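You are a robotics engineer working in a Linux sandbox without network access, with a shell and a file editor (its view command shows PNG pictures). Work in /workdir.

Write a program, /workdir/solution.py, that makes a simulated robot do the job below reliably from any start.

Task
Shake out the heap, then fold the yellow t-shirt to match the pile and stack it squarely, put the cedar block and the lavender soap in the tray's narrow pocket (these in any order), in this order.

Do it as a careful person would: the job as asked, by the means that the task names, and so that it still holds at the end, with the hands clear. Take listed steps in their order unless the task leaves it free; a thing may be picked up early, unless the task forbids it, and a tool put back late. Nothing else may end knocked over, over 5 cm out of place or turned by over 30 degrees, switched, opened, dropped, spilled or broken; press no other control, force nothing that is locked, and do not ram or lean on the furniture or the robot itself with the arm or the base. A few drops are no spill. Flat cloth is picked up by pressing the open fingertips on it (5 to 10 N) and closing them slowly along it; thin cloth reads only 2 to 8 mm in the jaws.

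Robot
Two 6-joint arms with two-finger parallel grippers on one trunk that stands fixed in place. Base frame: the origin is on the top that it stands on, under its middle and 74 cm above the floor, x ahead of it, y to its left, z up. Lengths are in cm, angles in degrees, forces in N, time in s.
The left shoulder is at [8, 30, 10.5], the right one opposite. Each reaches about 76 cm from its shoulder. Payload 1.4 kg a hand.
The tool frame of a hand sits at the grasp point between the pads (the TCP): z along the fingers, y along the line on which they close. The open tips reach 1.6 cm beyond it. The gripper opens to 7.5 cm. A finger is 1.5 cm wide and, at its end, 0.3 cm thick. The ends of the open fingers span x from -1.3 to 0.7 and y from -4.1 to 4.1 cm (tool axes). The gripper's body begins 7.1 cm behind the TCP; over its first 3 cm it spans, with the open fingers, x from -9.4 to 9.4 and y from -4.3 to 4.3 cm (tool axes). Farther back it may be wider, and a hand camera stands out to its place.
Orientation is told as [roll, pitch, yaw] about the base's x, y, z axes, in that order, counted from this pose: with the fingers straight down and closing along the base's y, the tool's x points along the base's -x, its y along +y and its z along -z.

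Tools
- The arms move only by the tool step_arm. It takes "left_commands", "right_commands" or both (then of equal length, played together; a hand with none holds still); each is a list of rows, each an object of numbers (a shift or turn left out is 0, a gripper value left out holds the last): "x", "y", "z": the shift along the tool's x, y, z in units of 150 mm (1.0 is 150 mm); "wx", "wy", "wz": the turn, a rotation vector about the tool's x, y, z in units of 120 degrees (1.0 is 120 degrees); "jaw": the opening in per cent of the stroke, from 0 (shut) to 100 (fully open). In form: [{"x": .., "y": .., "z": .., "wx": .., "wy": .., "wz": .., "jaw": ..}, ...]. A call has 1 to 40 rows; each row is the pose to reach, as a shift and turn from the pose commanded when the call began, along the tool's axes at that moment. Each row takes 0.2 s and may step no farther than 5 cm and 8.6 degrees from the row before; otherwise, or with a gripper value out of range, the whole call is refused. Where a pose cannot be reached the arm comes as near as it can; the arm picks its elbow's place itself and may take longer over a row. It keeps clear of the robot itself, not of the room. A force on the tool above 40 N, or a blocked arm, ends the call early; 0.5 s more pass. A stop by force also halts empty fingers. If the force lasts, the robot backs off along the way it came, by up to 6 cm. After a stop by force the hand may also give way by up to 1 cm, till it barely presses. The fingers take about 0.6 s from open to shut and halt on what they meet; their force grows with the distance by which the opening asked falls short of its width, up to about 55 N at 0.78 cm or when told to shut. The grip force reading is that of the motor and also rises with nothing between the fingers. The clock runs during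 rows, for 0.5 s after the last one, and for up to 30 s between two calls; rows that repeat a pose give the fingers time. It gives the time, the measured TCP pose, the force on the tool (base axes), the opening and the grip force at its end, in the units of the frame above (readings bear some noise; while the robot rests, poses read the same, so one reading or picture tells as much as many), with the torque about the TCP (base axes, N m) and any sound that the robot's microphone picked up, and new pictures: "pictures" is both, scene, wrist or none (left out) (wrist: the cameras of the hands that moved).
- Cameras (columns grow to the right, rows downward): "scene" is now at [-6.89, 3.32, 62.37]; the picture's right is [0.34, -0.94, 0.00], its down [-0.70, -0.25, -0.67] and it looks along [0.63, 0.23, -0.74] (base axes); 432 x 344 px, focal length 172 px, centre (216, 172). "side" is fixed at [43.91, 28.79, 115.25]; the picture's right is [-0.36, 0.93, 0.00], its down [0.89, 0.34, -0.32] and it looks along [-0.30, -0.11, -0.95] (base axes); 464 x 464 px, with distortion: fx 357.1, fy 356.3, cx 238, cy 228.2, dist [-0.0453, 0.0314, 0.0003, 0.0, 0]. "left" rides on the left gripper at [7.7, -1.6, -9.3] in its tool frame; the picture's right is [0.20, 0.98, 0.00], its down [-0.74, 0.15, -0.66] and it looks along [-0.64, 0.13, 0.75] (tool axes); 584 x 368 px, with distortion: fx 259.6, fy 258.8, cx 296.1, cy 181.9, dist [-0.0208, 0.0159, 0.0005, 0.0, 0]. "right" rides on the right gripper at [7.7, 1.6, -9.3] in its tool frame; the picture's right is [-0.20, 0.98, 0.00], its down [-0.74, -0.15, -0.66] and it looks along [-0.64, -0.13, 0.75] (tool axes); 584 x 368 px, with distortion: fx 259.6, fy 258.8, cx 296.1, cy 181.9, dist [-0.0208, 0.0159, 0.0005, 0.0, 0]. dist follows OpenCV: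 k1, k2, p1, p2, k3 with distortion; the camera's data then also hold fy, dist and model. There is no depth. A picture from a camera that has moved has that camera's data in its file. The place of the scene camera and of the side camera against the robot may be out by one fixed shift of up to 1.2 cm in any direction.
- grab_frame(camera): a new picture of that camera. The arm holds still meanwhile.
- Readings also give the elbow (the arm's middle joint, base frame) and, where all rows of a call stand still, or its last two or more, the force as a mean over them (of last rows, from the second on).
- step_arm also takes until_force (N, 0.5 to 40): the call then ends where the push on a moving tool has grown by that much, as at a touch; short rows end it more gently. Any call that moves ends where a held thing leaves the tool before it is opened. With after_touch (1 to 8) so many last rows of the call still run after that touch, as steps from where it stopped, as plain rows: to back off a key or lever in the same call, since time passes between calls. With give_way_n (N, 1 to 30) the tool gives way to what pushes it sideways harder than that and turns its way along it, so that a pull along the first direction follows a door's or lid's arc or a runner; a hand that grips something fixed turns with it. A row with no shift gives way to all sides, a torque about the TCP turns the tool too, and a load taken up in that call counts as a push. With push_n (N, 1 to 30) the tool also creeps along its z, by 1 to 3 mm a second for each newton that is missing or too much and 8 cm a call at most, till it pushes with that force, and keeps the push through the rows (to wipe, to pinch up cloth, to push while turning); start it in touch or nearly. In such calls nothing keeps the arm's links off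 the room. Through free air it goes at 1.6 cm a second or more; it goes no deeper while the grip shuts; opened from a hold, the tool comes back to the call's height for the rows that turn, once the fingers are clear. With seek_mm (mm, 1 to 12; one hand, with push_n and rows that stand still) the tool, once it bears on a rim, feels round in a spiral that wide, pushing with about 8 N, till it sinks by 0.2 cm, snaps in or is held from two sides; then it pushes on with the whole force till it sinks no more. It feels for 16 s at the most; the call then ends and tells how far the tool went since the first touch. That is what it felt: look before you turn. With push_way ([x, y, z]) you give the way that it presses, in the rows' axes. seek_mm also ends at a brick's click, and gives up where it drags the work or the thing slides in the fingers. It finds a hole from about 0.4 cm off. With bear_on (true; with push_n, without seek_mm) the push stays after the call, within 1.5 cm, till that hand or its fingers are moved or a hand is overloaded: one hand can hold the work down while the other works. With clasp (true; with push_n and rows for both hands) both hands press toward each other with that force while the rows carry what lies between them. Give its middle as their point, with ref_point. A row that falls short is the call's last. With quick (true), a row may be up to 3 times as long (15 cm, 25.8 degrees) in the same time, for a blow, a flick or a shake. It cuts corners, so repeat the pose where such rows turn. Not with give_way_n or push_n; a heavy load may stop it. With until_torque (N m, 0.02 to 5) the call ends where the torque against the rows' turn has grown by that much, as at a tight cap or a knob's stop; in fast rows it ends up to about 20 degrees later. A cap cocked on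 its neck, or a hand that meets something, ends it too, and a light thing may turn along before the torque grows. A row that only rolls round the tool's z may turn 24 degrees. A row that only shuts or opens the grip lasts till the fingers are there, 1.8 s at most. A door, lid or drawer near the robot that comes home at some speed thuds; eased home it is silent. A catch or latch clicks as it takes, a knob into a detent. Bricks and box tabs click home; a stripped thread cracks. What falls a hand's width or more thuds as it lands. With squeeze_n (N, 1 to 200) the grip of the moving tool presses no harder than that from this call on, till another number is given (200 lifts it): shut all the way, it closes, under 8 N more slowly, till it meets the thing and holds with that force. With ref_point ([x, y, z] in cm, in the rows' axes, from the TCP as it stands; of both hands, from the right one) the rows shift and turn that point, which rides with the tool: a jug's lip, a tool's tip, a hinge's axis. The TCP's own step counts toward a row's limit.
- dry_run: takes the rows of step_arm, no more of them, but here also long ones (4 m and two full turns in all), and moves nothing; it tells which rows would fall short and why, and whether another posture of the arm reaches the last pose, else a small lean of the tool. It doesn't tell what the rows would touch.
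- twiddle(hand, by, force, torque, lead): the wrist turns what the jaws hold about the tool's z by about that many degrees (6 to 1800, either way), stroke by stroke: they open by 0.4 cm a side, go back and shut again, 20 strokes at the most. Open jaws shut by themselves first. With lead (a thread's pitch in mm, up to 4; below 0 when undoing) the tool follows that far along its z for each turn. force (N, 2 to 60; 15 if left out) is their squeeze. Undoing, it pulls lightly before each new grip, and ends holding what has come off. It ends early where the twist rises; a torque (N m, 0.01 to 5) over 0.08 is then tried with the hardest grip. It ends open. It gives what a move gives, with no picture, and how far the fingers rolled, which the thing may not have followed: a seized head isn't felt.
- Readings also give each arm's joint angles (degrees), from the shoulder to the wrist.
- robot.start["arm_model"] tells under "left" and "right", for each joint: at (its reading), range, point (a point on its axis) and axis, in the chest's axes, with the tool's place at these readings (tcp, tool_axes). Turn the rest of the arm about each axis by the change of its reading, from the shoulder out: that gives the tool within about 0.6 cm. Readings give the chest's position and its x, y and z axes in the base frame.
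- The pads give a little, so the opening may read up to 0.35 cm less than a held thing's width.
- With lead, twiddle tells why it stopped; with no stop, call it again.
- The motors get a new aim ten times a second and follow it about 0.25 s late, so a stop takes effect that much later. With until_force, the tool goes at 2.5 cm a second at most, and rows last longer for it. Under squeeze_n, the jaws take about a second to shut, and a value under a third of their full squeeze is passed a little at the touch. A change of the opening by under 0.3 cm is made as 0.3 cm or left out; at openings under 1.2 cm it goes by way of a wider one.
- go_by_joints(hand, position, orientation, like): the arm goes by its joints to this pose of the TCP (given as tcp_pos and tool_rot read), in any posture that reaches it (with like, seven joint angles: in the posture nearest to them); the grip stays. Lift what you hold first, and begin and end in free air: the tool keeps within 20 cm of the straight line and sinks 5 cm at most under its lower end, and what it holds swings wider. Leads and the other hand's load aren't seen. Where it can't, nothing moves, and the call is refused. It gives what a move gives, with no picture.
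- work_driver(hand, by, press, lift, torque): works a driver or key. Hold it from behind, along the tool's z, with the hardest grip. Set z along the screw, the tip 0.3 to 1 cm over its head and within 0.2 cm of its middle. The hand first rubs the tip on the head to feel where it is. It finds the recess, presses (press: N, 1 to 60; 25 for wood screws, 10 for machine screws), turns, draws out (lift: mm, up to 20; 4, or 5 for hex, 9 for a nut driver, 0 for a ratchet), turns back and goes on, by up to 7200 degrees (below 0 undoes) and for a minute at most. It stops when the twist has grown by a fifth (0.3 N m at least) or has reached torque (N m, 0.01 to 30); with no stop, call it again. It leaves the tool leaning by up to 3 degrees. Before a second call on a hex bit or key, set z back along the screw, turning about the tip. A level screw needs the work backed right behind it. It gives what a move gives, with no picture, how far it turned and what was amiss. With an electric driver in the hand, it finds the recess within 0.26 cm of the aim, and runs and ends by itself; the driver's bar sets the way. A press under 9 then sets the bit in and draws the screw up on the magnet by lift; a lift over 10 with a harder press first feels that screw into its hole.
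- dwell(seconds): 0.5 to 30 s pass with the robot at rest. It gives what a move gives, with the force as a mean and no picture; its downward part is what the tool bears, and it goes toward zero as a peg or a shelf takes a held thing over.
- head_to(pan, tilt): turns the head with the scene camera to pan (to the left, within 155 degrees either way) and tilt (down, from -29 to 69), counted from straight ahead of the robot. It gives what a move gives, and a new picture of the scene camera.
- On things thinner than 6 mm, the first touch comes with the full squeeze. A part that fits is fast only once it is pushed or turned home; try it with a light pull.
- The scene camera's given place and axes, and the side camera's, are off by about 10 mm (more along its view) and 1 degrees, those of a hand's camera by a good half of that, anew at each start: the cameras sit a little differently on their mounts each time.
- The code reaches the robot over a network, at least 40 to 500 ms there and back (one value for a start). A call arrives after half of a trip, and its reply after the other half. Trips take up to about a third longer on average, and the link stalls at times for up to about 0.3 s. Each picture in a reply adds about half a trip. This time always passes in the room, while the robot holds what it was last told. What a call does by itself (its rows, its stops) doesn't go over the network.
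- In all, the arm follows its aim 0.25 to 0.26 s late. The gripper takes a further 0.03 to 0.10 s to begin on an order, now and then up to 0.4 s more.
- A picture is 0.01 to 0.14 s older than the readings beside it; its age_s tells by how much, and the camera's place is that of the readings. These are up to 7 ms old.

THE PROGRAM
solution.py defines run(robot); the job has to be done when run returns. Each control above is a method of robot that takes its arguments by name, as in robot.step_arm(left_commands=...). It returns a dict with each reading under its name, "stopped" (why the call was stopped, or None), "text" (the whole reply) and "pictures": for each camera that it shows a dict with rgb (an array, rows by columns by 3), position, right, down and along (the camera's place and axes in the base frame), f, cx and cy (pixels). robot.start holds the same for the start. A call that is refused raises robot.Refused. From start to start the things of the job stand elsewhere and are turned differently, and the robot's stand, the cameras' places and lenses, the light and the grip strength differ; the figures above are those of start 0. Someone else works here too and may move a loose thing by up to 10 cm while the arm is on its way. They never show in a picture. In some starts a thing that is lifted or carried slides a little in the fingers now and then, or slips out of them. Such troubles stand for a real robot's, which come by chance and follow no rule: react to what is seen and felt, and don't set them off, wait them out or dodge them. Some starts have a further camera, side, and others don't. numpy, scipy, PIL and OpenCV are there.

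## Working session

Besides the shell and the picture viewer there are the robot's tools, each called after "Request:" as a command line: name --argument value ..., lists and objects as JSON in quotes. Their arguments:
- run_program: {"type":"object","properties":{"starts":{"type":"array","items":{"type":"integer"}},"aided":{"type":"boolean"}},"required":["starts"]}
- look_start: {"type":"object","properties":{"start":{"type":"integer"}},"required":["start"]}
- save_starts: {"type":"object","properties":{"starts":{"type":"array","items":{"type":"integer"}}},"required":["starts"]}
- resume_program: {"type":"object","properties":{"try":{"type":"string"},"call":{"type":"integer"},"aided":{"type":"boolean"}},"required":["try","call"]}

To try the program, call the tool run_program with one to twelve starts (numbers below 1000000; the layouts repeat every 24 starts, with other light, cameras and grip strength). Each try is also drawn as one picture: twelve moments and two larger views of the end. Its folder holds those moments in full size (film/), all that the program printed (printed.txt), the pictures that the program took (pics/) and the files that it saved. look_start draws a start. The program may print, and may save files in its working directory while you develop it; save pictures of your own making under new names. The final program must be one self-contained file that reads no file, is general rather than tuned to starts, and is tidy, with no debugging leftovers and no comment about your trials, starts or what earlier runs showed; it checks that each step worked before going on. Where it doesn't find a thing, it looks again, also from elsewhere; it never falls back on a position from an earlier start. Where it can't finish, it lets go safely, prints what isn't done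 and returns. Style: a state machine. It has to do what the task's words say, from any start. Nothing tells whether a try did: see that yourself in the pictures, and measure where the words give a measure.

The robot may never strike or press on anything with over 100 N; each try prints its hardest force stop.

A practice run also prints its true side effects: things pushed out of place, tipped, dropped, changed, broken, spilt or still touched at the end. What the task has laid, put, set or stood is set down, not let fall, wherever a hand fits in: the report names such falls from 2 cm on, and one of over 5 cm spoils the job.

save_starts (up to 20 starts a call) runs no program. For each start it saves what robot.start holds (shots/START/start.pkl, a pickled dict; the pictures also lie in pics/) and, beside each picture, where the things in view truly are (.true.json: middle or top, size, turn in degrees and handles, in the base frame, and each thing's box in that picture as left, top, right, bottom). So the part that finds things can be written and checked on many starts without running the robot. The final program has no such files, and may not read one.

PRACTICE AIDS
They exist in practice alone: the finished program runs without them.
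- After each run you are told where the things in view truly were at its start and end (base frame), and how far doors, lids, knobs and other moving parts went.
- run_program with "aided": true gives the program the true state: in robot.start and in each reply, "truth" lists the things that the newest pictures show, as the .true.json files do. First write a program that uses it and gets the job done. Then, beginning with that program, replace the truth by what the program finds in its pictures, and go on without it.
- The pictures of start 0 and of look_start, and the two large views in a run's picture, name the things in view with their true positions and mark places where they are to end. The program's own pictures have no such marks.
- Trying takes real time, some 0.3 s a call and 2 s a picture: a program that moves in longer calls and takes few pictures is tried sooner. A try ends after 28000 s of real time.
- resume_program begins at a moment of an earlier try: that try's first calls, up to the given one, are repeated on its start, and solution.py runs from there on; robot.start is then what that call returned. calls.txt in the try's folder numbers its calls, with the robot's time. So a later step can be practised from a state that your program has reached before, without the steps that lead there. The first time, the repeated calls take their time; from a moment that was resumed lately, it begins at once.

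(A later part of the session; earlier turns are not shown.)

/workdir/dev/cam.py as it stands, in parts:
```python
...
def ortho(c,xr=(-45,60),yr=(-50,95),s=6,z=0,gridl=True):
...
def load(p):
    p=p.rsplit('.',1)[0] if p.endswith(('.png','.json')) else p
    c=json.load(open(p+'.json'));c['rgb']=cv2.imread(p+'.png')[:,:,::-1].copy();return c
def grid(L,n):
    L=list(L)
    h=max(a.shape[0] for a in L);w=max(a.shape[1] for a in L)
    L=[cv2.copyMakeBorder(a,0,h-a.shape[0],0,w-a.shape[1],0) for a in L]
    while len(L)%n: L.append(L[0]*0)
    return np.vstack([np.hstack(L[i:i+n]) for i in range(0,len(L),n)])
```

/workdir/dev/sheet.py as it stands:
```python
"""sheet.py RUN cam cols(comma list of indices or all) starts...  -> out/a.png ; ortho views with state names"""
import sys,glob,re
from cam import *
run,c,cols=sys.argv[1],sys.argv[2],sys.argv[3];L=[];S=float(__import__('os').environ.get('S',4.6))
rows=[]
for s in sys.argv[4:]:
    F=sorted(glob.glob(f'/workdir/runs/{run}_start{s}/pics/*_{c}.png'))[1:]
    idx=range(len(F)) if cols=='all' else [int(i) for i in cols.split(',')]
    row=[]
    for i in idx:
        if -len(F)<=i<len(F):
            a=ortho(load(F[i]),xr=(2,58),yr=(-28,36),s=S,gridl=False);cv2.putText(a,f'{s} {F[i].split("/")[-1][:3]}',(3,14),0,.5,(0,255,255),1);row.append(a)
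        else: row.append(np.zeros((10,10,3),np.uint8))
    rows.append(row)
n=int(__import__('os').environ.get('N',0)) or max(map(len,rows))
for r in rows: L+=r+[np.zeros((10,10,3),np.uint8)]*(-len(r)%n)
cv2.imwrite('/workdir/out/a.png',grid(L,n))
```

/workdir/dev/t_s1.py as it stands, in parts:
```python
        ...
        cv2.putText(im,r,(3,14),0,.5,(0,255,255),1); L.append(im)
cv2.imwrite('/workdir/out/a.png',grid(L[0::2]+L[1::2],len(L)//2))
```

Request:
run_program --starts '[26,43,40,30,36,48,32,29,38,41,45,33]' --aided true

```text
start 26: the program ran to its end; ended at 107 s after 110 calls; force stops 0; side effects: none; picture: runs/032_start26/film.png
truly, at the start (base frame, cm): yellow t-shirt middle [13.9, 5.1, 3.2], its own corners (two of the hem, then the upper outer ends) [[21.8, 5.5, 0.1], [14.6, 4.7, 0.1], [9.0, 15.0, 0.1], [19.3, -2.7, 0.1]], the middle of its top edge [5.5, 7.4, 0.5], 20% lying open; cedar block middle [23.2, -14.5, 1.0], turned 89.0 degrees; tray's narrow pocket top [1.3, 63.0, 0.4], turned 90.0 degrees; lavender soap middle [13.6, -18.6, 1.0], turned 63.0 degrees; folded t-shirt middle [18.9, 63.2, 3.6], turned 91.0 degrees; folded t-shirt middle [18.1, 63.1, 1.5], turned 89.0 degrees; drawer tray middle [15.5, 63.0, 1.3], turned 90.0 degrees
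truly, at the end (base frame, cm): yellow t-shirt middle [20.6, -3.8, 1.7], its own corners (two of the hem, then the upper outer ends) [[24.6, -17.3, 0.2], [23.9, 12.5, 1.2], [19.9, 18.3, 1.0], [17.0, -25.3, 0.1]], the middle of its top edge [18.0, -0.5, 1.3], 29% lying open; cedar block middle [33.2, -33.3, 1.0], turned 170.0 degrees; tray's narrow pocket top [1.3, 63.0, 0.4], turned 90.0 degrees; lavender soap middle [24.3, -33.4, 1.0], turned 91.0 degrees; folded t-shirt middle [18.9, 63.2, 3.6], turned 91.0 degrees; folded t-shirt middle [18.1, 63.1, 1.5], turned 89.0 degrees; drawer tray middle [15.5, 63.0, 1.3], turned 90.0 degrees

start 43: the program ran to its end; ended at 112 s after 75 calls; force stops 0; side effects: none; picture: runs/032_start43/film.png
truly, at the start (base frame, cm): yellow t-shirt middle [18.6, 9.1, 3.2], its own corners (two of the hem, then the upper outer ends) [[26.3, 11.1, 0.1], [19.3, 8.9, 0.1], [11.8, 17.8, 0.1], [25.5, 2.7, 0.1]], the middle of its top edge [9.9, 9.7, 0.5], 21% lying open; cedar block middle [22.8, -15.7, 1.0], turned 73.0 degrees; tray's narrow pocket top [1.3, 63.0, 0.4], turned 90.0 degrees; lavender soap middle [14.6, -17.6, 1.0], turned 84.0 degrees; folded t-shirt middle [18.9, 63.2, 3.6], turned 91.0 degrees; folded t-shirt middle [18.1, 63.1, 1.5], turned 89.0 degrees; drawer tray middle [15.5, 63.0, 1.3], turned 90.0 degrees
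truly, at the end (base frame, cm): yellow t-shirt middle [18.6, 9.1, 3.2], its own corners (two of the hem, then the upper outer ends) [[26.3, 11.1, 0.1], [19.3, 8.9, 0.1], [11.8, 17.8, 0.1], [25.5, 2.7, 0.1]], the middle of its top edge [9.9, 9.7, 0.5], 21% lying open; cedar block middle [32.6, -33.8, 1.0], turned 176.0 degrees; tray's narrow pocket top [1.3, 63.0, 0.4], turned 90.0 degrees; lavender soap middle [12.3, -19.3, 2.8], turned -140.0 degrees; folded t-shirt middle [18.9, 63.2, 3.6], turned 91.0 degrees; folded t-shirt middle [18.1, 63.1, 1.5], turned 89.0 degrees; drawer tray middle [15.5, 63.0, 1.3], turned 90.0 degrees

start 40: the program ran to its end; ended at 333 s after 163 calls; force stops 1, the hardest at 40 N; side effects: none; picture: runs/032_start40/film.png
truly, at the start (base frame, cm): yellow t-shirt middle [21.7, 0.8, 3.2], its own corners (two of the hem, then the upper outer ends) [[29.5, 2.2, 0.1], [22.4, 0.6, 0.1], [15.7, 10.1, 0.1], [28.1, -6.2, 0.1]], the middle of its top edge [13.1, 2.1, 0.5], 21% lying open; cedar block middle [31.0, -21.0, 1.0], turned 110.0 degrees; tray's narrow pocket top [8.0, 59.8, 0.4], turned 86.0 degrees; lavender soap middle [22.6, -23.2, 1.0], turned 105.0 degrees; folded t-shirt middle [25.5, 58.9, 3.6], turned 87.0 degrees; folded t-shirt middle [24.8, 59.1, 1.5], turned 86.0 degrees; drawer tray middle [22.2, 58.9, 1.3], turned 86.0 degrees
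truly, at the end (base frame, cm): yellow t-shirt middle [26.7, 57.2, 5.6], its own corners (two of the hem, then the upper outer ends) [[21.0, 55.2, 5.3], [23.3, 68.9, 3.9], [23.1, 55.8, 5.3], [20.1, 60.9, 5.0]], the middle of its top edge [15.3, 60.2, 2.4], 32% lying open; cedar block middle [10.7, 61.3, 1.5], turned -92.0 degrees; tray's narrow pocket top [9.8, 59.0, 0.4], turned 85.0 degrees; lavender soap middle [10.1, 53.9, 1.5], turned -94.0 degrees; folded t-shirt middle [26.6, 58.0, 1.5], turned 84.0 degrees; drawer tray middle [24.0, 57.7, 1.3], turned 85.0 degrees

start 30: the program ran to its end; ended at 306 s after 173 calls; force stops 2, the hardest at 40 N; side effects: none; picture: runs/032_start30/film.png
truly, at the start (base frame, cm): yellow t-shirt middle [14.8, 3.4, 3.2], its own corners (two of the hem, then the upper outer ends) [[22.7, 3.4, 0.1], [15.4, 3.0, 0.1], [10.3, 13.5, 0.1], [19.9, -4.6, 0.1]], the middle of its top edge [6.5, 6.1, 0.5], 20% lying open; cedar block middle [26.1, -18.9, 1.0], turned 100.0 degrees; tray's narrow pocket top [8.4, 58.7, 0.4], turned 91.0 degrees; lavender soap middle [18.1, -24.0, 1.0], turned 90.0 degrees; folded t-shirt middle [26.0, 59.1, 3.6], turned 91.0 degrees; folded t-shirt middle [25.2, 58.9, 1.5], turned 90.0 degrees; drawer tray middle [22.6, 58.9, 1.3], turned 91.0 degrees
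truly, at the end (base frame, cm): yellow t-shirt middle [27.5, -12.9, 1.3], its own corners (two of the hem, then the upper outer ends) [[25.1, -20.8, 2.3], [32.1, -18.9, 3.8], [31.2, -16.0, 2.1], [30.8, -17.0, 0.7]], the middle of its top edge [24.8, -24.1, 0.2], 27% lying open; cedar block middle [37.9, -34.8, 1.0], turned 179.0 degrees; tray's narrow pocket top [7.9, 58.6, 0.4], turned 90.0 degrees; lavender soap middle [24.5, -34.9, 1.0], turned 93.0 degrees; folded t-shirt middle [25.5, 58.8, 3.6], turned 90.0 degrees; folded t-shirt middle [24.7, 58.6, 1.5], turned 89.0 degrees; drawer tray middle [22.1, 58.6, 1.3], turned 90.0 degrees

start 36: the program ran to its end; ended at 130 s after 126 calls; force stops 0; side effects: none; picture: runs/032_start36/film.png
truly, at the start (base frame, cm): yellow t-shirt middle [28.9, -11.4, 3.2], its own corners (two of the hem, then the upper outer ends) [[36.4, -13.8, 0.1], [29.4, -11.9, 0.1], [27.9, -0.4, 0.1], [31.2, -20.5, 0.1]], the middle of its top edge [21.9, -6.2, 0.5], 20% lying open; cedar block middle [39.6, -33.1, 1.0], turned 76.0 degrees; tray's narrow pocket top [15.8, 44.0, 0.4], turned 89.0 degrees; lavender soap middle [28.3, -35.6, 1.0], turned 84.0 degrees; folded t-shirt middle [33.3, 44.0, 3.6], turned 90.0 degrees; folded t-shirt middle [32.6, 43.9, 1.5], turned 88.0 degrees; drawer tray middle [30.0, 43.8, 1.3], turned 89.0 degrees
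truly, at the end (base frame, cm): yellow t-shirt middle [22.3, -0.3, 1.2], its own corners (two of the hem, then the upper outer ends) [[33.8, -15.7, 0.2], [33.0, 15.2, 0.9], [17.1, 22.0, 0.1], [24.9, -19.5, 0.1]], the middle of its top edge [19.8, 0.2, 1.3], 44% lying open; cedar block middle [15.0, 52.5, 1.5], turned 88.0 degrees; tray's narrow pocket top [15.8, 44.0, 0.4], turned 89.0 degrees; lavender soap middle [14.9, 44.9, 1.5], turned 90.0 degrees; folded t-shirt middle [33.3, 44.0, 3.6], turned 90.0 degrees; drawer tray middle [30.0, 43.8, 1.3], turned 89.0 degrees; folded t-shirt middle [32.6, 43.9, 1.5], turned 88.0 degrees

start 48: the program ran to its end; ended at 200 s after 144 calls; force stops 0; side effects: none; picture: runs/032_start48/film.png
truly, at the start (base frame, cm): yellow t-shirt middle [27.8, 14.9, 3.2], its own corners (two of the hem, then the upper outer ends) [[35.7, 15.4, 0.1], [28.5, 14.5, 0.1], [22.8, 24.7, 0.1], [33.3, 7.2, 0.1]], the middle of its top edge [19.4, 17.1, 0.5], 20% lying open; cedar block middle [36.3, -16.6, 1.0], turned 81.0 degrees; tray's narrow pocket top [16.3, 63.0, 0.4], turned 90.0 degrees; lavender soap middle [28.9, -13.7, 1.0], turned 62.0 degrees; folded t-shirt middle [33.9, 63.2, 3.6], turned 91.0 degrees; folded t-shirt middle [33.1, 63.1, 1.5], turned 89.0 degrees; drawer tray middle [30.5, 63.0, 1.3], turned 90.0 degrees
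truly, at the end (base frame, cm): yellow t-shirt middle [21.4, -3.6, 1.4], its own corners (two of the hem, then the upper outer ends) [[34.3, -16.3, 0.2], [29.8, 13.4, 1.0], [17.1, 18.5, 0.1], [19.1, -25.2, 1.6]], the middle of its top edge [18.3, -1.2, 1.4], 42% lying open; cedar block middle [28.6, 4.0, 1.4], turned -90.0 degrees; tray's narrow pocket top [16.3, 63.0, 0.4], turned 90.0 degrees; lavender soap middle [24.6, -32.8, 1.0], turned -1.0 degrees; folded t-shirt middle [33.9, 63.2, 3.6], turned 91.0 degrees; drawer tray middle [30.5, 63.0, 1.3], turned 90.0 degrees; folded t-shirt middle [33.1, 63.1, 1.5], turned 89.0 degrees

start 32: the program ran to its end; ended at 170 s after 83 calls; force stops 0; side effects: none; picture: runs/032_start32/film.png
truly, at the start (base frame, cm): yellow t-shirt middle [35.0, -0.3, 3.2], its own corners (two of the hem, then the upper outer ends) [[43.0, -0.5, 0.1], [35.7, -0.7, 0.1], [31.0, 10.0, 0.1], [39.8, -8.4, 0.1]], the middle of its top edge [26.9, 2.7, 0.5], 20% lying open; cedar block middle [36.6, -24.4, 1.0], turned 73.0 degrees; tray's narrow pocket top [13.3, 53.0, 0.4], turned 90.0 degrees; lavender soap middle [28.6, -26.4, 1.0], turned 76.0 degrees; folded t-shirt middle [30.9, 53.3, 3.6], turned 91.0 degrees; folded t-shirt middle [30.1, 53.1, 1.5], turned 89.0 degrees; drawer tray middle [27.5, 53.1, 1.3], turned 90.0 degrees
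truly, at the end (base frame, cm): yellow t-shirt middle [47.9, 4.4, 1.5], its own corners (two of the hem, then the upper outer ends) [[55.1, 18.9, 0.3], [51.5, 22.4, -5.4], [42.3, -2.9, 0.1], [37.5, -7.6, 3.3]], the middle of its top edge [41.1, -7.7, 0.2], 24% lying open; cedar block middle [13.8, 54.7, 1.5], turned -91.0 degrees; tray's narrow pocket top [13.3, 53.0, 0.4], turned 90.0 degrees; lavender soap middle [13.7, 47.6, 1.5], turned -92.0 degrees; folded t-shirt middle [30.9, 53.3, 3.6], turned 91.0 degrees; drawer tray middle [27.5, 53.1, 1.3], turned 90.0 degrees; folded t-shirt middle [30.2, 53.1, 1.5], turned 89.0 degrees

start 29: the program ran to its end; ended at 265 s after 174 calls; force stops 0; side effects: none; picture: runs/032_start29/film.png
truly, at the start (base frame, cm): yellow t-shirt middle [22.5, 1.1, 3.2], its own corners (two of the hem, then the upper outer ends) [[30.4, 0.5, 0.1], [23.1, 0.7, 0.1], [18.8, 11.5, 0.1], [26.9, -7.2, 0.1]], the middle of its top edge [14.5, 4.4, 0.5], 21% lying open; cedar block middle [33.6, -22.3, 1.0], turned 118.0 degrees; tray's narrow pocket top [10.7, 58.2, 0.4], turned 91.0 degrees; lavender soap middle [22.1, -19.7, 1.0], turned 118.0 degrees; folded t-shirt middle [28.3, 58.6, 3.6], turned 91.0 degrees; folded t-shirt middle [27.5, 58.4, 1.5], turned 90.0 degrees; drawer tray middle [24.9, 58.4, 1.3], turned 91.0 degrees
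truly, at the end (base frame, cm): yellow t-shirt middle [20.9, -3.8, 1.4], its own corners (two of the hem, then the upper outer ends) [[33.0, -16.8, 0.2], [28.0, 11.4, 1.3], [14.9, 16.7, 0.8], [21.9, -20.3, 1.7]], the middle of its top edge [19.2, -1.9, 0.8], 37% lying open; cedar block middle [11.5, 63.0, 1.5], turned -92.0 degrees; tray's narrow pocket top [10.7, 58.2, 0.4], turned 91.0 degrees; lavender soap middle [29.9, -1.4, 1.0], turned -93.0 degrees; folded t-shirt middle [28.3, 58.6, 3.6], turned 91.0 degrees; folded t-shirt middle [27.5, 58.4, 1.5], turned 90.0 degrees; drawer tray middle [24.9, 58.4, 1.3], turned 91.0 degrees

start 38: the program ran to its end; ended at 286 s after 207 calls; force stops 0; side effects: none; picture: runs/032_start38/film.png
truly, at the start (base frame, cm): yellow t-shirt middle [30.9, -0.4, 3.2], its own corners (two of the hem, then the upper outer ends) [[38.8, -1.1, 0.1], [31.5, -0.8, 0.1], [27.4, 10.1, 0.1], [35.2, -8.8, 0.1]], the middle of its top edge [22.9, 3.1, 0.5], 21% lying open; cedar block middle [36.5, -26.5, 1.0], turned 94.0 degrees; tray's narrow pocket top [12.5, 54.1, 0.4], turned 89.0 degrees; lavender soap middle [26.8, -27.1, 1.0], turned 84.0 degrees; folded t-shirt middle [30.1, 54.1, 3.6], turned 90.0 degrees; folded t-shirt middle [29.3, 54.0, 1.5], turned 88.0 degrees; drawer tray middle [26.7, 53.9, 1.3], turned 89.0 degrees
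truly, at the end (base frame, cm): yellow t-shirt middle [21.0, -3.7, 1.4], its own corners (two of the hem, then the upper outer ends) [[30.9, -18.0, 0.2], [30.6, 10.9, 1.3], [16.7, 17.9, 0.3], [18.2, -24.4, 0.1]], the middle of its top edge [18.6, -0.9, 0.9], 39% lying open; cedar block middle [12.4, 58.8, 2.1], turned -90.0 degrees; tray's narrow pocket top [12.5, 54.2, 0.4], turned 89.0 degrees; lavender soap middle [28.6, 0.5, 1.4], turned -87.0 degrees; folded t-shirt middle [30.0, 54.1, 3.6], turned 90.0 degrees; drawer tray middle [26.7, 53.9, 1.3], turned 89.0 degrees; folded t-shirt middle [29.3, 54.0, 1.5], turned 88.0 degrees

start 41: the program ran to its end; ended at 253 s after 137 calls; force stops 0; side effects: none; picture: runs/032_start41/film.png
truly, at the start (base frame, cm): yellow t-shirt middle [25.6, 12.6, 3.2], its own corners (two of the hem, then the upper outer ends) [[32.9, 15.8, 0.1], [26.4, 12.5, 0.1], [17.6, 20.2, 0.1], [33.4, 7.3, 0.1]], the middle of its top edge [17.0, 11.9, 0.5], 20% lying open; cedar block middle [37.2, -17.1, 1.0], turned 110.0 degrees; tray's narrow pocket top [13.0, 64.5, 0.4], turned 88.0 degrees; lavender soap middle [29.3, -15.1, 1.0], turned 108.0 degrees; folded t-shirt middle [30.6, 64.0, 3.6], turned 88.0 degrees; folded t-shirt middle [29.9, 64.0, 1.5], turned 87.0 degrees; drawer tray middle [27.2, 63.9, 1.3], turned 88.0 degrees
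truly, at the end (base frame, cm): yellow t-shirt middle [26.3, -14.1, 1.2], its own corners (two of the hem, then the upper outer ends) [[26.8, -20.5, 1.5], [31.3, -14.4, 2.3], [25.1, -14.1, 1.3], [31.3, -20.6, 0.6]], the middle of its top edge [27.4, -25.9, 0.2], 29% lying open; cedar block middle [28.4, 3.3, 1.0], turned -94.0 degrees; tray's narrow pocket top [13.0, 64.5, 0.4], turned 88.0 degrees; lavender soap middle [24.4, -33.3, 1.0], turned -175.0 degrees; folded t-shirt middle [30.6, 64.0, 3.6], turned 88.0 degrees; folded t-shirt middle [29.9, 64.0, 1.5], turned 87.0 degrees; drawer tray middle [27.2, 63.9, 1.3], turned 88.0 degrees

start 45: the program ran to its end; ended at 206 s after 113 calls; force stops 0; side effects: none; picture: runs/032_start45/film.png
truly, at the start (base frame, cm): yellow t-shirt middle [18.5, 2.8, 3.2], its own corners (two of the hem, then the upper outer ends) [[26.0, 5.3, 0.1], [19.2, 2.6, 0.1], [11.1, 11.1, 0.1], [25.8, -3.2, 0.1]], the middle of its top edge [9.8, 2.8, 0.5], 20% lying open; cedar block middle [33.8, -22.5, 1.0], turned 81.0 degrees; tray's narrow pocket top [11.3, 58.0, 0.4], turned 90.0 degrees; lavender soap middle [24.0, -22.9, 1.0], turned 84.0 degrees; folded t-shirt middle [28.9, 58.2, 3.6], turned 91.0 degrees; folded t-shirt middle [28.1, 58.1, 1.5], turned 89.0 degrees; drawer tray middle [25.5, 58.0, 1.3], turned 90.0 degrees
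truly, at the end (base frame, cm): yellow t-shirt middle [19.2, -5.7, 1.1], its own corners (two of the hem, then the upper outer ends) [[29.0, -20.0, 0.2], [27.5, 11.0, 1.0], [9.7, 14.9, 0.1], [20.4, -24.4, 1.5]], the middle of its top edge [21.0, -5.5, 1.1], 42% lying open; cedar block middle [11.5, 60.6, 1.5], turned -91.0 degrees; tray's narrow pocket top [11.3, 58.0, 0.4], turned 90.0 degrees; lavender soap middle [11.3, 53.2, 1.5], turned -92.0 degrees; folded t-shirt middle [28.9, 58.2, 3.6], turned 91.0 degrees; folded t-shirt middle [28.1, 58.1, 1.5], turned 89.0 degrees; drawer tray middle [25.5, 58.0, 1.3], turned 90.0 degrees

start 33: the program ran to its end; ended at 174 s after 143 calls; force stops 0; side effects: none; picture: runs/032_start33/film.png
truly, at the start (base frame, cm): yellow t-shirt middle [33.5, 8.4, 3.2], its own corners (two of the hem, then the upper outer ends) [[41.4, 7.8, 0.1], [34.1, 8.0, 0.1], [29.9, 18.8, 0.1], [37.9, 0.1, 0.1]], the middle of its top edge [25.5, 11.8, 0.5], 21% lying open; cedar block middle [39.7, -13.0, 1.0], turned 90.0 degrees; tray's narrow pocket top [16.3, 63.0, 0.4], turned 90.0 degrees; lavender soap middle [27.1, -13.1, 1.0], turned 85.0 degrees; folded t-shirt middle [33.9, 63.2, 3.6], turned 91.0 degrees; folded t-shirt middle [33.1, 63.1, 1.5], turned 89.0 degrees; drawer tray middle [30.5, 63.0, 1.3], turned 90.0 degrees
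truly, at the end (base frame, cm): yellow t-shirt middle [20.6, -5.0, 1.3], its own corners (two of the hem, then the upper outer ends) [[30.1, -20.4, 0.2], [30.6, 10.8, 1.2], [15.8, 17.3, 0.1], [20.1, -25.0, 0.7]], the middle of its top edge [18.4, -2.3, 0.6], 41% lying open; cedar block middle [16.4, 66.0, 1.5], turned -87.0 degrees; tray's narrow pocket top [16.3, 63.0, 0.4], turned 90.0 degrees; lavender soap middle [16.4, 58.5, 1.5], turned -88.0 degrees; folded t-shirt middle [33.9, 63.2, 3.6], turned 91.0 degrees; drawer tray middle [30.5, 63.0, 1.3], turned 90.0 degrees; folded t-shirt middle [33.1, 63.1, 1.5], turned 89.0 degrees
```

```bash
cd /workdir/runs; for s in 26 43 40 30 36 48 32 29 38 41 45 33; do echo "== $s"; grep -E "^[a-z_]+: |STOP|Traceback|Error" 032_start$s/log.txt | cut -c1-150 | uniq -c; done
```

```text
== 26
      3 spread: the left hand finds no way to its place
      3 hand_over: the block is no longer where it was
== 43
      3 clear_area: the fingers missed the soap
      3 hand_over: the block is no longer where it was
== 40
      1 return_tray: the fingers did not get round the tray's rim
      1 [105] step return_tray/slide_tray t=242.2 real=1327 STOP:stopped in row 14 (left hand): the force on the tool passed its limit at 40 N (the readings a
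      1 return_tray: the fingers did not get round the tray's rim
== 30
      1 clear_area: the fingers missed the block
      1 [27] step clear_area/put/bring t=42.9 real=53 STOP:stopped in row 5 (right hand): the held thing left the tool; the commanded pose is now the measured
      1 clear_area: a thing slipped from the right hand
      1 [95] step draw_up/take_fold/pinch t=206.1 real=1043 STOP:stopped in row 13 (left hand): the force on the tool passed its limit at 40 N (the readings a
      1 draw_up: the hands did not get to the shirt
      1 draw_up: the fingers caught no cloth
      1 [119] step draw_up/take_fold/pinch t=239.9 real=1227 STOP:stopped in row 13 (left hand): the force on the tool passed its limit at 40 N (the readings 
      1 draw_up: the hands did not get to the shirt
      3 hand_over: the block is no longer where it was
== 36
      3 spread: the left hand finds no way to its place
      1 hand_over: the fingers missed the soap
== 48
      3 spread: the left hand finds no way to its place
      3 stow: the block is no longer where it was
== 32
      1 spread: a hand fell short of its way
      1 [29] step recover t=68.1 real=351 STOP:stopped in row 10 (left hand): the arm was blocked; the commanded pose is now the measured one | l [53.0,16.1,2
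== 29
      3 spread: the left hand finds no way to its place
      3 stow: the fingers missed the soap
== 38
      1 clear_area: the fingers missed the soap
      3 spread: the left hand finds no way to its place
      1 stow: the block did not go into the pocket
      1 [153] step hand_over/put/bring t=207.4 real=729 STOP:stopped in row 5 (right hand): the held thing left the tool; the commanded pose is now the measur
      1 hand_over: a thing slipped from the right hand
      2 stow: the fingers missed the soap
== 41
      3 fetch_tray: the tray is not in view
      3 stow: the tray is not in view
== 45
      3 spread: the left hand finds no way to its place
== 33
      3 spread: the left hand finds no way to its place
      1 [113] step stow/bring t=137.0 real=587 STOP:stopped in row 16 (left hand): the held thing left the tool; the commanded pose is now the measured one | 
      1 stow: a thing slipped from the left hand
```

```bash
cd /workdir/dev; S=5 N=6 python3 - <<'E'
import glob,sys
from cam import *
L=[]
for s in (26,40,30,36,48,32,29,38,41,45,33):
    d=f'/workdir/runs/032_start{s}/'
    import re
    log=open(d+'log.txt').read()
    m=re.search(r'\[(\d+)\] step shake_out/aside',log); n=int(m.group(1))
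    F=sorted(glob.glob(d+'pics/*_side.png'))
    # side pictures in order of 'shirt' lines
    k=log[:m.end()].count('   shirt ')
    a=ortho(load(F[k+1]),xr=(2,58),yr=(-32,32),s=5,gridl=False);cv2.putText(a,f'{s} {F[k+1][-12:-9]}',(3,14),0,.5,(0,255,255),1);L.append(a)
cv2.imwrite('/workdir/out/a.png',grid(L,4))
E
```

```text
(no output)
```

View /workdir/out/a.png

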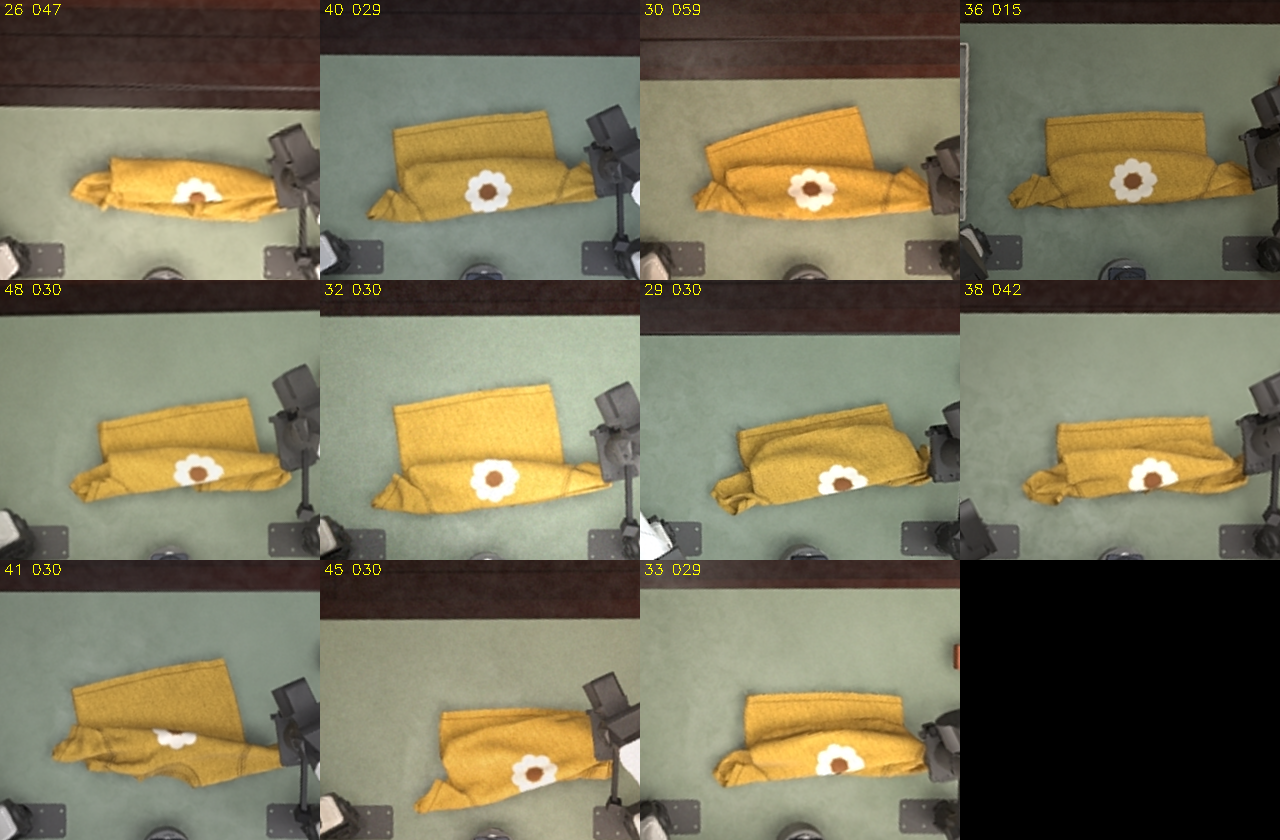

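```bash
cd /workdir/runs; for s in 36 48 29; do echo "== $s"; awk '/shake_out\/aside/{f=1} f{print} /^spread:/{exit}' 032_start$s/log.txt | cut -c1-150 | head -9; done; echo; awk '/shake_out\/pinch/{f=1} f{print} /hand_over/{exit}' 032_start32/log.txt | cut -c1-250; grep -h -A1 "^corner" 032_start{40,30,41}/log.txt | cut -c1-200;  grep -h "^corner" 015_start*/log.txt | cut -c1-100
```

```text
== 36
[12] step shake_out/aside t=23.0 real=173 | l [23.7,42.1,15.0] [1,0,0] F[-3,-1,-3] o3.99 g0
   shirt [[[34.0,-15.9,0.2],[32.9,15.5,0.9],[17.1,22.0,0.1],[19.8,-23.8,5.8]],'neck',[19.9,0.0,1.5],'open',0.45,'top',7.5]
   dry left : row 1, 2, 3 (row 1:  the other arm; short by 4.9 cm and 7.0 degrees; no clear posture reaches the last 
   dry left : row 1, 2, 3 (row 1:  the other arm; short by 4.0 cm and 6.0 degrees; another posture of the arm reaches
   dry left : row 1, 2, 3 (row 1:  the other arm; short by 5.2 cm and 7.0 degrees; no clear posture reaches the last 
   dry left : row 1, 2, 3 (row 1:  the other arm; short by 5.0 cm and 6.0 degrees; another posture of the arm reaches
   dry left : row 1, 2, 3 (row 1:  the other arm; short by 4.3 cm and 8.0 degrees; no clear posture reaches the last 
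   dry left : row 1, 2, 3 (row 1:  the other arm; short by 3.4 cm and 7.0 degrees; another posture of the arm reaches
   dry left : row 1, 2, 3 (row 1:  the other arm; short by 2.8 cm and 2.0 degrees; no clear posture reaches the last 
== 48
[24] step shake_out/aside t=59.8 real=259 | l [23.8,42.3,15.2] [1,0,0] F[-2,-1,-2] o4.0 g0
   shirt [[[34.3,-16.3,0.2],[29.8,13.4,1.1],[17.1,18.5,0.1],[20.1,-22.5,6.0]],'neck',[18.3,-1.2,1.5],'open',0.41,'top',7.5]
   dry left : row 1, 2, 3 (row 1:  the other arm; short by 4.9 cm and 7.0 degrees; no clear posture reaches the last 
   dry left : row 1, 2 (row 1:  the other arm; short by 4.3 cm and 6.0 degrees; another posture of the arm reaches th
   dry left : row 1, 2, 3 (row 1:  the other arm; short by 4.3 cm and 4.0 degrees; no clear posture reaches the last 
   dry left : row 1, 2, 3 (row 1:  the other arm; short by 4.6 cm and 5.0 degrees; no clear posture reaches the last 
   dry left : row 1, 2, 3 (row 1:  the other arm; short by 4.5 cm and 8.0 degrees; no clear posture reaches the last 
   dry left : row 1, 2, 3 (row 1:  the other arm; short by 3.5 cm and 6.0 degrees; another posture of the arm reaches
   dry left : row 1, 2, 3 (row 1:  the other arm; short by 1.7 cm and 1.0 degrees; no clear posture reaches the last 
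== 29
[24] step shake_out/aside t=58.0 real=286 | l [23.8,42.4,14.8] [1,1,0] F[-3,-2,-2] o4.0 g0
   shirt [[[33.0,-16.9,0.2],[27.5,12.9,1.2],[14.9,16.7,0.8],[19.9,-22.5,5.7]],'neck',[19.4,-2.0,0.8],'open',0.4,'top',7.2]
   dry left : row 1, 2, 3 (row 1:  the other arm; short by 5.7 cm and 7.0 degrees; no clear posture reaches the last 
   dry left : row 1, 2, 3 (row 1:  the other arm; short by 5.3 cm and 7.0 degrees; no clear posture reaches the last 
   dry left : row 1, 2, 3 (row 1:  the other arm; short by 6.2 cm and 6.0 degrees; no clear posture reaches the last 
   dry left : row 1, 2, 3 (row 1:  the other arm; short by 6.2 cm and 6.0 degrees; no clear posture reaches the last 
   dry left : row 1, 2, 3 (row 1:  the other arm; short by 5.4 cm and 9.0 degrees; no clear posture reaches the last 
   dry left : row 1, 2, 3 (row 1:  the other arm; short by 4.7 cm and 8.0 degrees; another posture of the arm reaches
   dry left : row 1, 2, 3 (row 1:  the other arm; short by 4.2 cm and 3.0 degrees; no clear posture reaches the last 

[20] step shake_out/pinch t=41.4 real=84 | l [32.2,9.5,1.9] [-2,-1,8] F[4,-1,7] o0.19 g50 | r [40.4,-9.4,2.0] [0,-1,50] F[1,2,6] o0.29 g49
[21] step shake_out/carry t=46.4 real=155 | l [53.7,27.1,36.2] [32,-48,-44] F[-3,0,-2] o0.19 g50 | r [53.8,-16.9,35.0] [-20,-53,40] F[2,1,0] o0.29 g50
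[22] step shake_out/carry t=50.7 real=198 | l [21.4,23.2,5.2] [0,-1,0] F[0,1,2] o0.19 g50 | r [16.2,-16.8,6.0] [0,0,11] F[3,1,1] o0.29 g50
[23] step shake_out t=53.1 real=218 | l [21.9,23.9,14.8] [0,0,0] F[-3,-1,-3] o3.98 g0 | r [19.0,-23.0,8.0] [0,0,10] F[2,3,2] o0.29 g50
[24] step shake_out/aside t=54.7 real=233 | l [23.6,41.6,14.8] [1,0,0] F[-1,-1,-1] o3.98 g0
   shirt [[[38.0,-12.4,0.2],[33.7,18.7,0.8],[14.4,22.2,0.1],[19.2,-23.5,5.8]],'neck',[17.3,0.3,0.9],'open',0.55,'top',7.3]
corner [ 37.8228324  -11.66394615] -28.353456933658233 [ 36.3267735  -10.85660002   0.7        -73.35345693  20.
   0.        ]
[27] step spread/pinch t=60.5 real=281 | l [36.2,-11.4,2.7] [0,-22,-73] F[0,0,7] o0.29 g50
[28] step spread/carry t=64.7 real=324 | l [56.1,18.5,25.0] [-2,-40,-10] F[0,-1,-3] o0.26 g49 | r [55.3,-11.2,36.2] [-52,-35,87] F[3,1,2] o0.26 g51
   > left hand out of reach, approached as far as the arm can: row 15 (row 15: the arm can't take that pose from this posture; short by 1.3 cm and 2.0 degrees)
spread: a hand fell short of its way
[29] step recover t=68.1 real=351 STOP:stopped in row 10 (left hand): the arm was blocked; the commanded pose is now the measured one | l [53.0,16.1,27.0] [-2,-40,-11] F[-2,0,-4] o0.26 g50 | r [41.0,-11.0,13.0] [-56,-37,90] F[1,1,0] o0.26 g50
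   > stops so far: 1
   > stopped in row 10 (left hand): the arm was blocked; the commanded pose is now the measured one
[30] step recover t=70.1 real=368 | l [53.1,16.1,26.9] [-2,-40,-11] F[-3,0,-3] o2.76 g0 | r [41.0,-11.0,13.0] [-56,-37,90] F[-1,0,0] o2.76 g0
   > stops so far: 1
[31] step recover/retreat t=71.1 real=376 | l [55.1,15.7,28.4] [-3,-46,-10] F[4,-1,5] o2.76 g0
   > stops so far: 1
[32] step recover/retreat t=72.2 real=377 | l [55.1,15.7,28.6] [-3,-46,-10] F[2,-1,3] o2.76 g0
   > left hand out of reach, approached as far as the arm can: row 1 (row 1: joint 3 at its end (1 is at the shoulder); short by 7.8 cm and 15.0 degrees)
   > stops so far: 1
[33] go_b recover/retreat t=74.3 real=380 | l [24.5,42.2,14.9] [1,-2,0] F[1,-1,0] o2.76 g0
   > stops so far: 1
[34] step recover/retreat t=75.3 real=382 | r [42.7,-11.2,14.9] [-56,-37,90] F[-3,-1,-2] o2.76 g0
   > stops so far: 1
[35] step recover/retreat t=76.3 real=383 | r [43.1,-14.7,15.3] [-57,-37,90] F[2,1,2] o2.76 g0
   > stops so far: 1
[36] step recover/retreat t=78.1 real=385 | r [24.3,-41.6,15.4] [0,0,0] F[-3,2,-3] o2.76 g0
   > stops so far: 1
[37] go_b recover/retreat t=79.2 real=386 | r [24.0,-42.0,15.3] [-1,0,0] F[0,0,1] o2.76 g0
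   > stops so far: 1
   shirt [[[55.1,18.9,0.3],[51.5,22.4,-5.4],[42.3,-2.9,0.1],[37.5,-7.6,3.3]],'neck',[41.1,-7.7,0.2],'open',0.24,'top',6.6]
[41] step hand_over/take t=81.8 real=392 | r [37.9,-34.5,11.3] [0,0,5] F[-3,0,-2] o7.44 g0
corner [ 35.36366902 -12.26944653] -33.228465473827455 [ 33.94163233 -11.33788245   0.7        -58.22846547  10.
   0.        ]
--
corner [ 36.09916856 -10.06353728] -27.37160382997589 [ 34.58949486  -9.28194575   0.7        -72.37160383  10.
   0.        ]
--
corner [ 37.81936637 -10.86298797] -30.773547363083342 [ 36.35873282  -9.99318936   0.7        -75.77354736  20.
   0.        ]
corner [ 38.37881323 -10.57357887] -28.438505701611284 [36.88395439 -9.76401291  0.7        61.56149
corner [34.52733223 -9.53567831] -32.6017139147198 [ 33.09519055  -8.61972513   0.7        -77.60171
corner [38.04031917 -9.89338366] -29.68683424329465 [36.56345209 -9.05144327  0.7        60.31316576
corner [ 35.33224884 -11.65464903] -33.1452078729283 [ 33.90885997 -10.72515232   0.7         11.854
```

```bash
cd /workdir/dev; S=4.2 N=6 python3 sheet.py 032 side 3,4,5,6,7,8,9,10,11,12,13,14 40 41 
```

```text
(no output)
```

View /workdir/out/a.png

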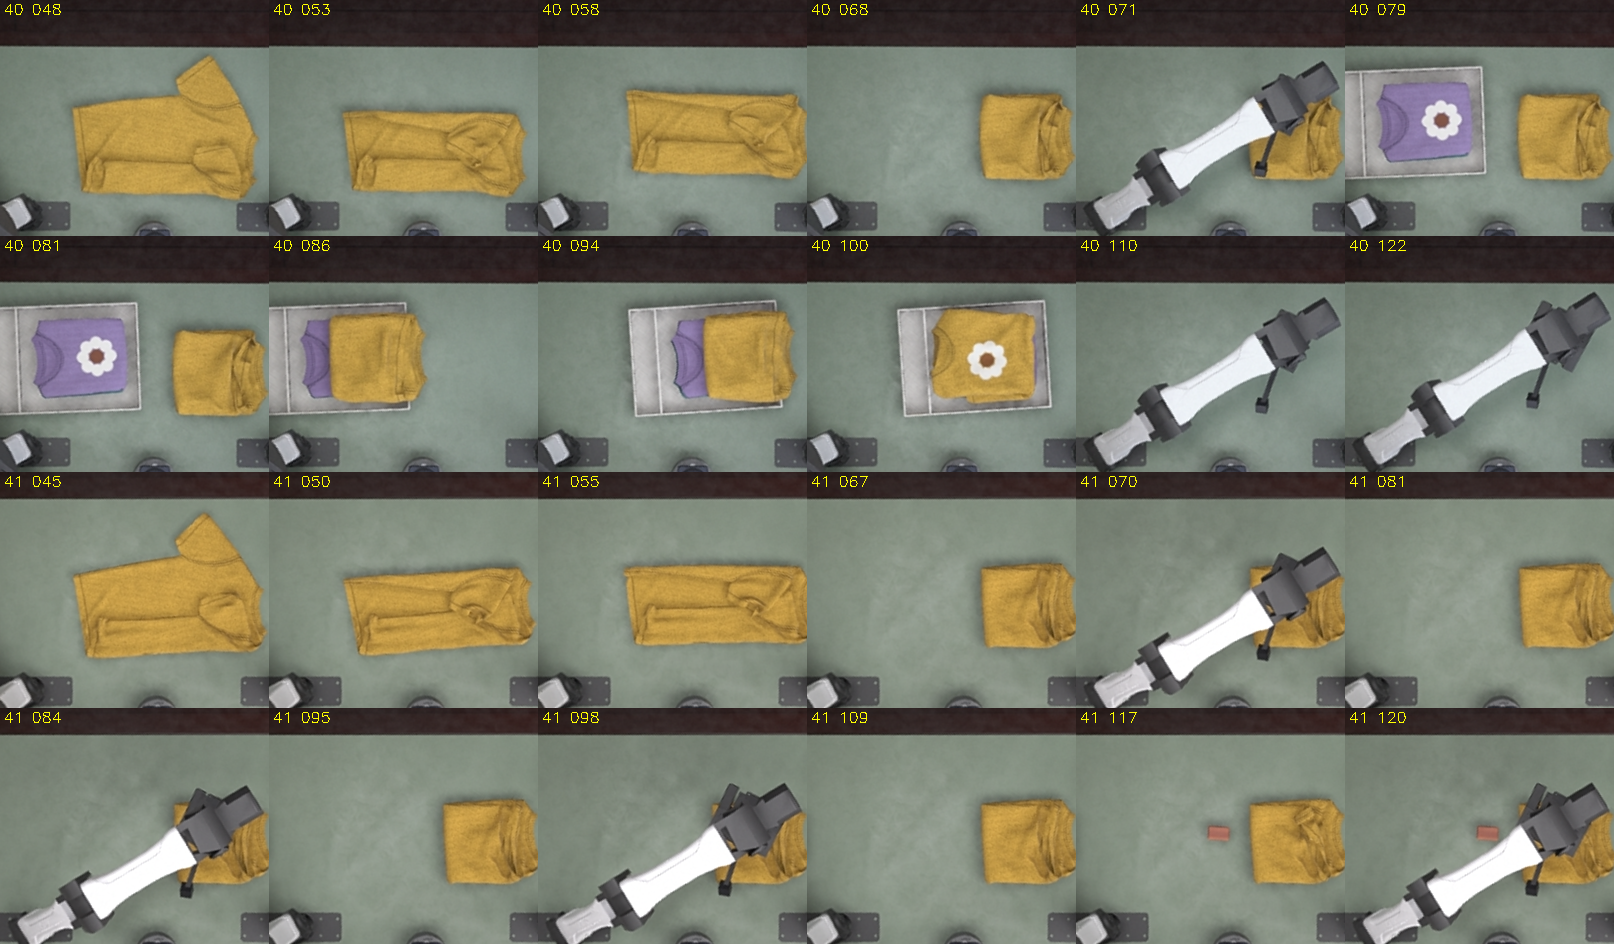

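```bash
cd /workdir/runs; cat ../dev/bulk.py | head -50; for s in 26 30 48 43 29 38; do echo "== $s"; grep -B3 -E "^(clear_area|hand_over|stow): " 032_start$s/log.txt | grep -v -E "stops so far|shirt \[|^--|   dry" | cut -c1-165 | head -9; done
```

```text
HAND_BULK = np.array([(-4.4, 0, -13.5, 3.5), (-4.4, 0, -10.5, 3.6), (-4.4, 2, -8.3, 3), (-4.4, -2, -8.3, 3),
                      (-6.9, 0, -8.3, 2.8), (-1.9, 0, -8.3, 2.8), (-2.5, 0, -5, 2.8), (-0.8, 0, -1.5, 2.2),
                      (2, 0, -9.2, 1.3), (5, 0, -9.5, 1.3), (8.4, 0, -9.7, 2.4)])
POLE = np.array([(-0.275 * z, 0, z, 5.0 if z < 6 else 2.5) for z in range(0, 60, 4)])
def bulk(hand, places, axes):
    """The arm's body as balls (x, y, z, radius), from its base to its fingers, for each of several poses."""
    swing, lift, elbow, bend = posture(hand, places, axes).T[:4, :, None]
    way = lambda angle: np.c_[np.sin(angle) * np.cos(swing), np.sin(angle) * np.sin(swing), np.cos(angle)]
    root = SHOULDER[hand] + 2 * way(0 * lift + np.pi / 2)
    knee = root + UPPER_ARM * way(lift)
    hump, cuff = knee + 5 * way(lift + elbow - np.pi / 2), knee + FOREARM * way(lift + elbow)
    wrist = cuff + WRIST * way(lift + elbow + bend)
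    links = [(0 * root + SHOULDER[hand] - (0, 0, 7), root, 4.6, 2), (root + 5 * way(lift), knee - 4 * way(lift), 3.3, 5),
             (knee, hump + 2 * way(lift + elbow), 4.8, 2), (hump + 6 * way(lift + elbow), cuff, 3.7, 5),
             (wrist, wrist + 7 * way(lift + elbow + bend - np.pi / 2), 3.6, 3)]
    balls = [np.c_[a + share * (b - a), np.full(len(a), radius)] for a, b, radius, count in links
             for share in np.linspace(0, 1, count)]
    balls += [np.c_[places + axes @ ball[:3], np.full(len(places), ball[3])] for ball in HAND_BULK]
    return np.stack(balls, 1)


def room(first, second):
    """The least gap between two sets of balls."""
    apart = np.linalg.norm(first[..., :, None, :3] - second[..., None, :, :3], axis=-1)
    return (apart - first[..., :, None, 3] - second[..., None, :, 3]).min((-1, -2))


== 26
[81] step hand_over/take t=79.3 real=395 | r [33.7,-33.9,10.9] [0,0,-18] F[-4,0,-2] o7.47 g0
take block [ 34.  -33.9] 161 [(np.float64(21.3), array([ 35.5, -35.4]), 37)]
hand_over: the block is no longer where it was
[92] step hand_over/take t=89.5 real=409 | r [33.6,-33.8,11.0] [0,0,-19] F[-2,-1,-1] o7.47 g0
take block [ 34.  -33.9] 161 [(np.float64(20.9), array([ 35.6, -35.5]), 38)]
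hand_over: the block is no longer where it was
[103] step hand_over/take t=99.5 real=423 | r [33.8,-34.0,10.9] [0,0,-19] F[-4,0,-2] o7.47 g0
take block [ 34.  -33.9] 161 [(np.float64(21.1), array([ 35.5, -35.4]), 37)]
hand_over: the block is no longer where it was
== 30
[6] step clear_area/take t=7.1 real=9 | r [25.8,-18.8,10.7] [0,0,7] F[-3,-3,-2] o7.5 g0
take block [ 26.1 -18.9] 97 [(np.float64(0.2), array([ 25.8, -19.7]), 100)]
[7] step clear_area/take t=12.5 real=15 | r [26.2,-19.0,3.6] [0,0,8] F[1,-1,14] o0.0 g43
clear_area: the fingers missed the block
   gap 47.5 row 0 own -1.0 row 1 of 9
[27] step clear_area/put/bring t=42.9 real=53 STOP:stopped in row 5 (right hand): the held thing left the tool; the commanded pose is now the measured one | r [23.4,
   > stopped in row 5 (right hand): the held thing left the tool; the commanded pose is now the measured one
clear_area: a thing slipped from the right hand
[144] step hand_over/take t=280.4 real=1340 | r [38.2,-34.9,11.0] [0,0,-4] F[-4,1,-1] o7.5 g0
== 48
[98] step stow/take t=133.2 real=620 | l [29.2,3.6,11.4] [0,-15,-3] F[-2,2,-1] o7.5 g0
take block [29.   4.1] 87 [(np.float64(2.1), array([30.6,  1.1]), 106)]
stow: the block is no longer where it was
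[117] step stow/take t=160.8 real=650 | l [29.6,4.0,11.1] [-1,-15,-3] F[-3,4,-1] o7.5 g0
take block [29.   4.1] 87 [(np.float64(2.1), array([30.5,  1.1]), 104)]
stow: the block is no longer where it was
[136] step stow/take t=188.3 real=678 | l [28.3,3.8,10.6] [-1,-15,-4] F[-3,3,-2] o7.5 g0
take block [29.1  4. ] 86 [(np.float64(2.3), array([30.7,  1.1]), 104)]
stow: the block is no longer where it was
== 43
[12] step clear_area/take t=25.5 real=33 | r [14.6,-17.4,11.0] [1,0,-6] F[0,1,2] o7.45 g0
take soap [ 14.7 -17.7] 84 [(np.float64(0.8), array([ 15. , -15.7]), 89), (np.float64(3.9), array([  8.1, -22.9]), 80)]
[13] step clear_area/take t=30.8 real=39 | r [14.6,-17.5,2.1] [1,0,-6] F[-1,0,2] o2.04 g31
clear_area: the fingers missed the soap
[23] step clear_area/take t=43.8 real=54 | r [14.6,-18.4,10.8] [1,0,-28] F[0,1,0] o7.51 g0
take soap [ 14.3 -19.2] 152 [(np.float64(1.2), array([ 14.5, -17.8]), 156), (np.float64(2.2), array([  7.7, -22.2]), 112)]
[24] step clear_area/take t=49.8 real=60 | r [14.4,-19.0,2.0] [0,0,-28] F[0,1,0] o0.0 g0
clear_area: the fingers missed the soap
   gap 37.6 row 3 own 0.4 row 5 of 11
== 29
[125] step stow/take t=182.9 real=754 | l [27.2,4.2,10.6] [0,-15,-2] F[-2,4,-2] o7.5 g0
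take soap [28.1  4.7] 88 [(np.float64(1.0), array([28.7,  5.7]), 90)]
[126] step stow/take t=188.8 real=789 | l [28.7,4.5,3.6] [-1,-17,-2] F[0,-1,10] o0.0 g1
stow: the fingers missed the soap
[145] step stow/take t=215.6 real=832 | l [29.2,2.7,10.6] [0,-15,-2] F[-4,3,-2] o7.5 g0
take soap [29.3  3.4] 89 [(np.float64(1.5), array([29.8,  4.4]), 96)]
[146] step stow/take t=221.3 real=863 | l [29.6,3.4,3.6] [0,-17,-1] F[0,-1,9] o0.0 g8
stow: the fingers missed the soap
[165] step stow/take t=248.4 real=906 | l [29.4,0.8,10.9] [0,-15,8] F[-3,5,-2] o7.5 g0
== 38
[12] step clear_area/take t=22.3 real=29 | r [27.1,-27.2,11.4] [0,-1,-9] F[-1,-1,0] o7.49 g0
take soap [ 27.1 -27.2] 81 [(np.float64(0.6), array([ 26.7, -27.7]), 86)]
[13] step clear_area/take t=28.1 real=34 | r [27.1,-27.2,2.0] [0,0,-9] F[1,1,1] o0.0 g30
clear_area: the fingers missed the soap
[120] step stow/put/bring t=153.7 real=633 | l [28.4,4.0,2.7] [0,-15,0] F[2,1,4] o4.92 g30
[121] step stow/put/let_go/aside t=157.2 real=643 | l [24.0,41.9,14.9] [1,0,0] F[-1,0,-2] o6.91 g0
stow: the block did not go into the pocket
[151] step hand_over/take t=205.1 real=725 | r [25.0,-35.7,2.0] [0,0,10] F[0,-1,3] o3.34 g32
[153] step hand_over/put/bring t=207.4 real=729 STOP:stopped in row 5 (right hand): the held thing left the tool; the commanded pose is now the measured one | r [25.
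```

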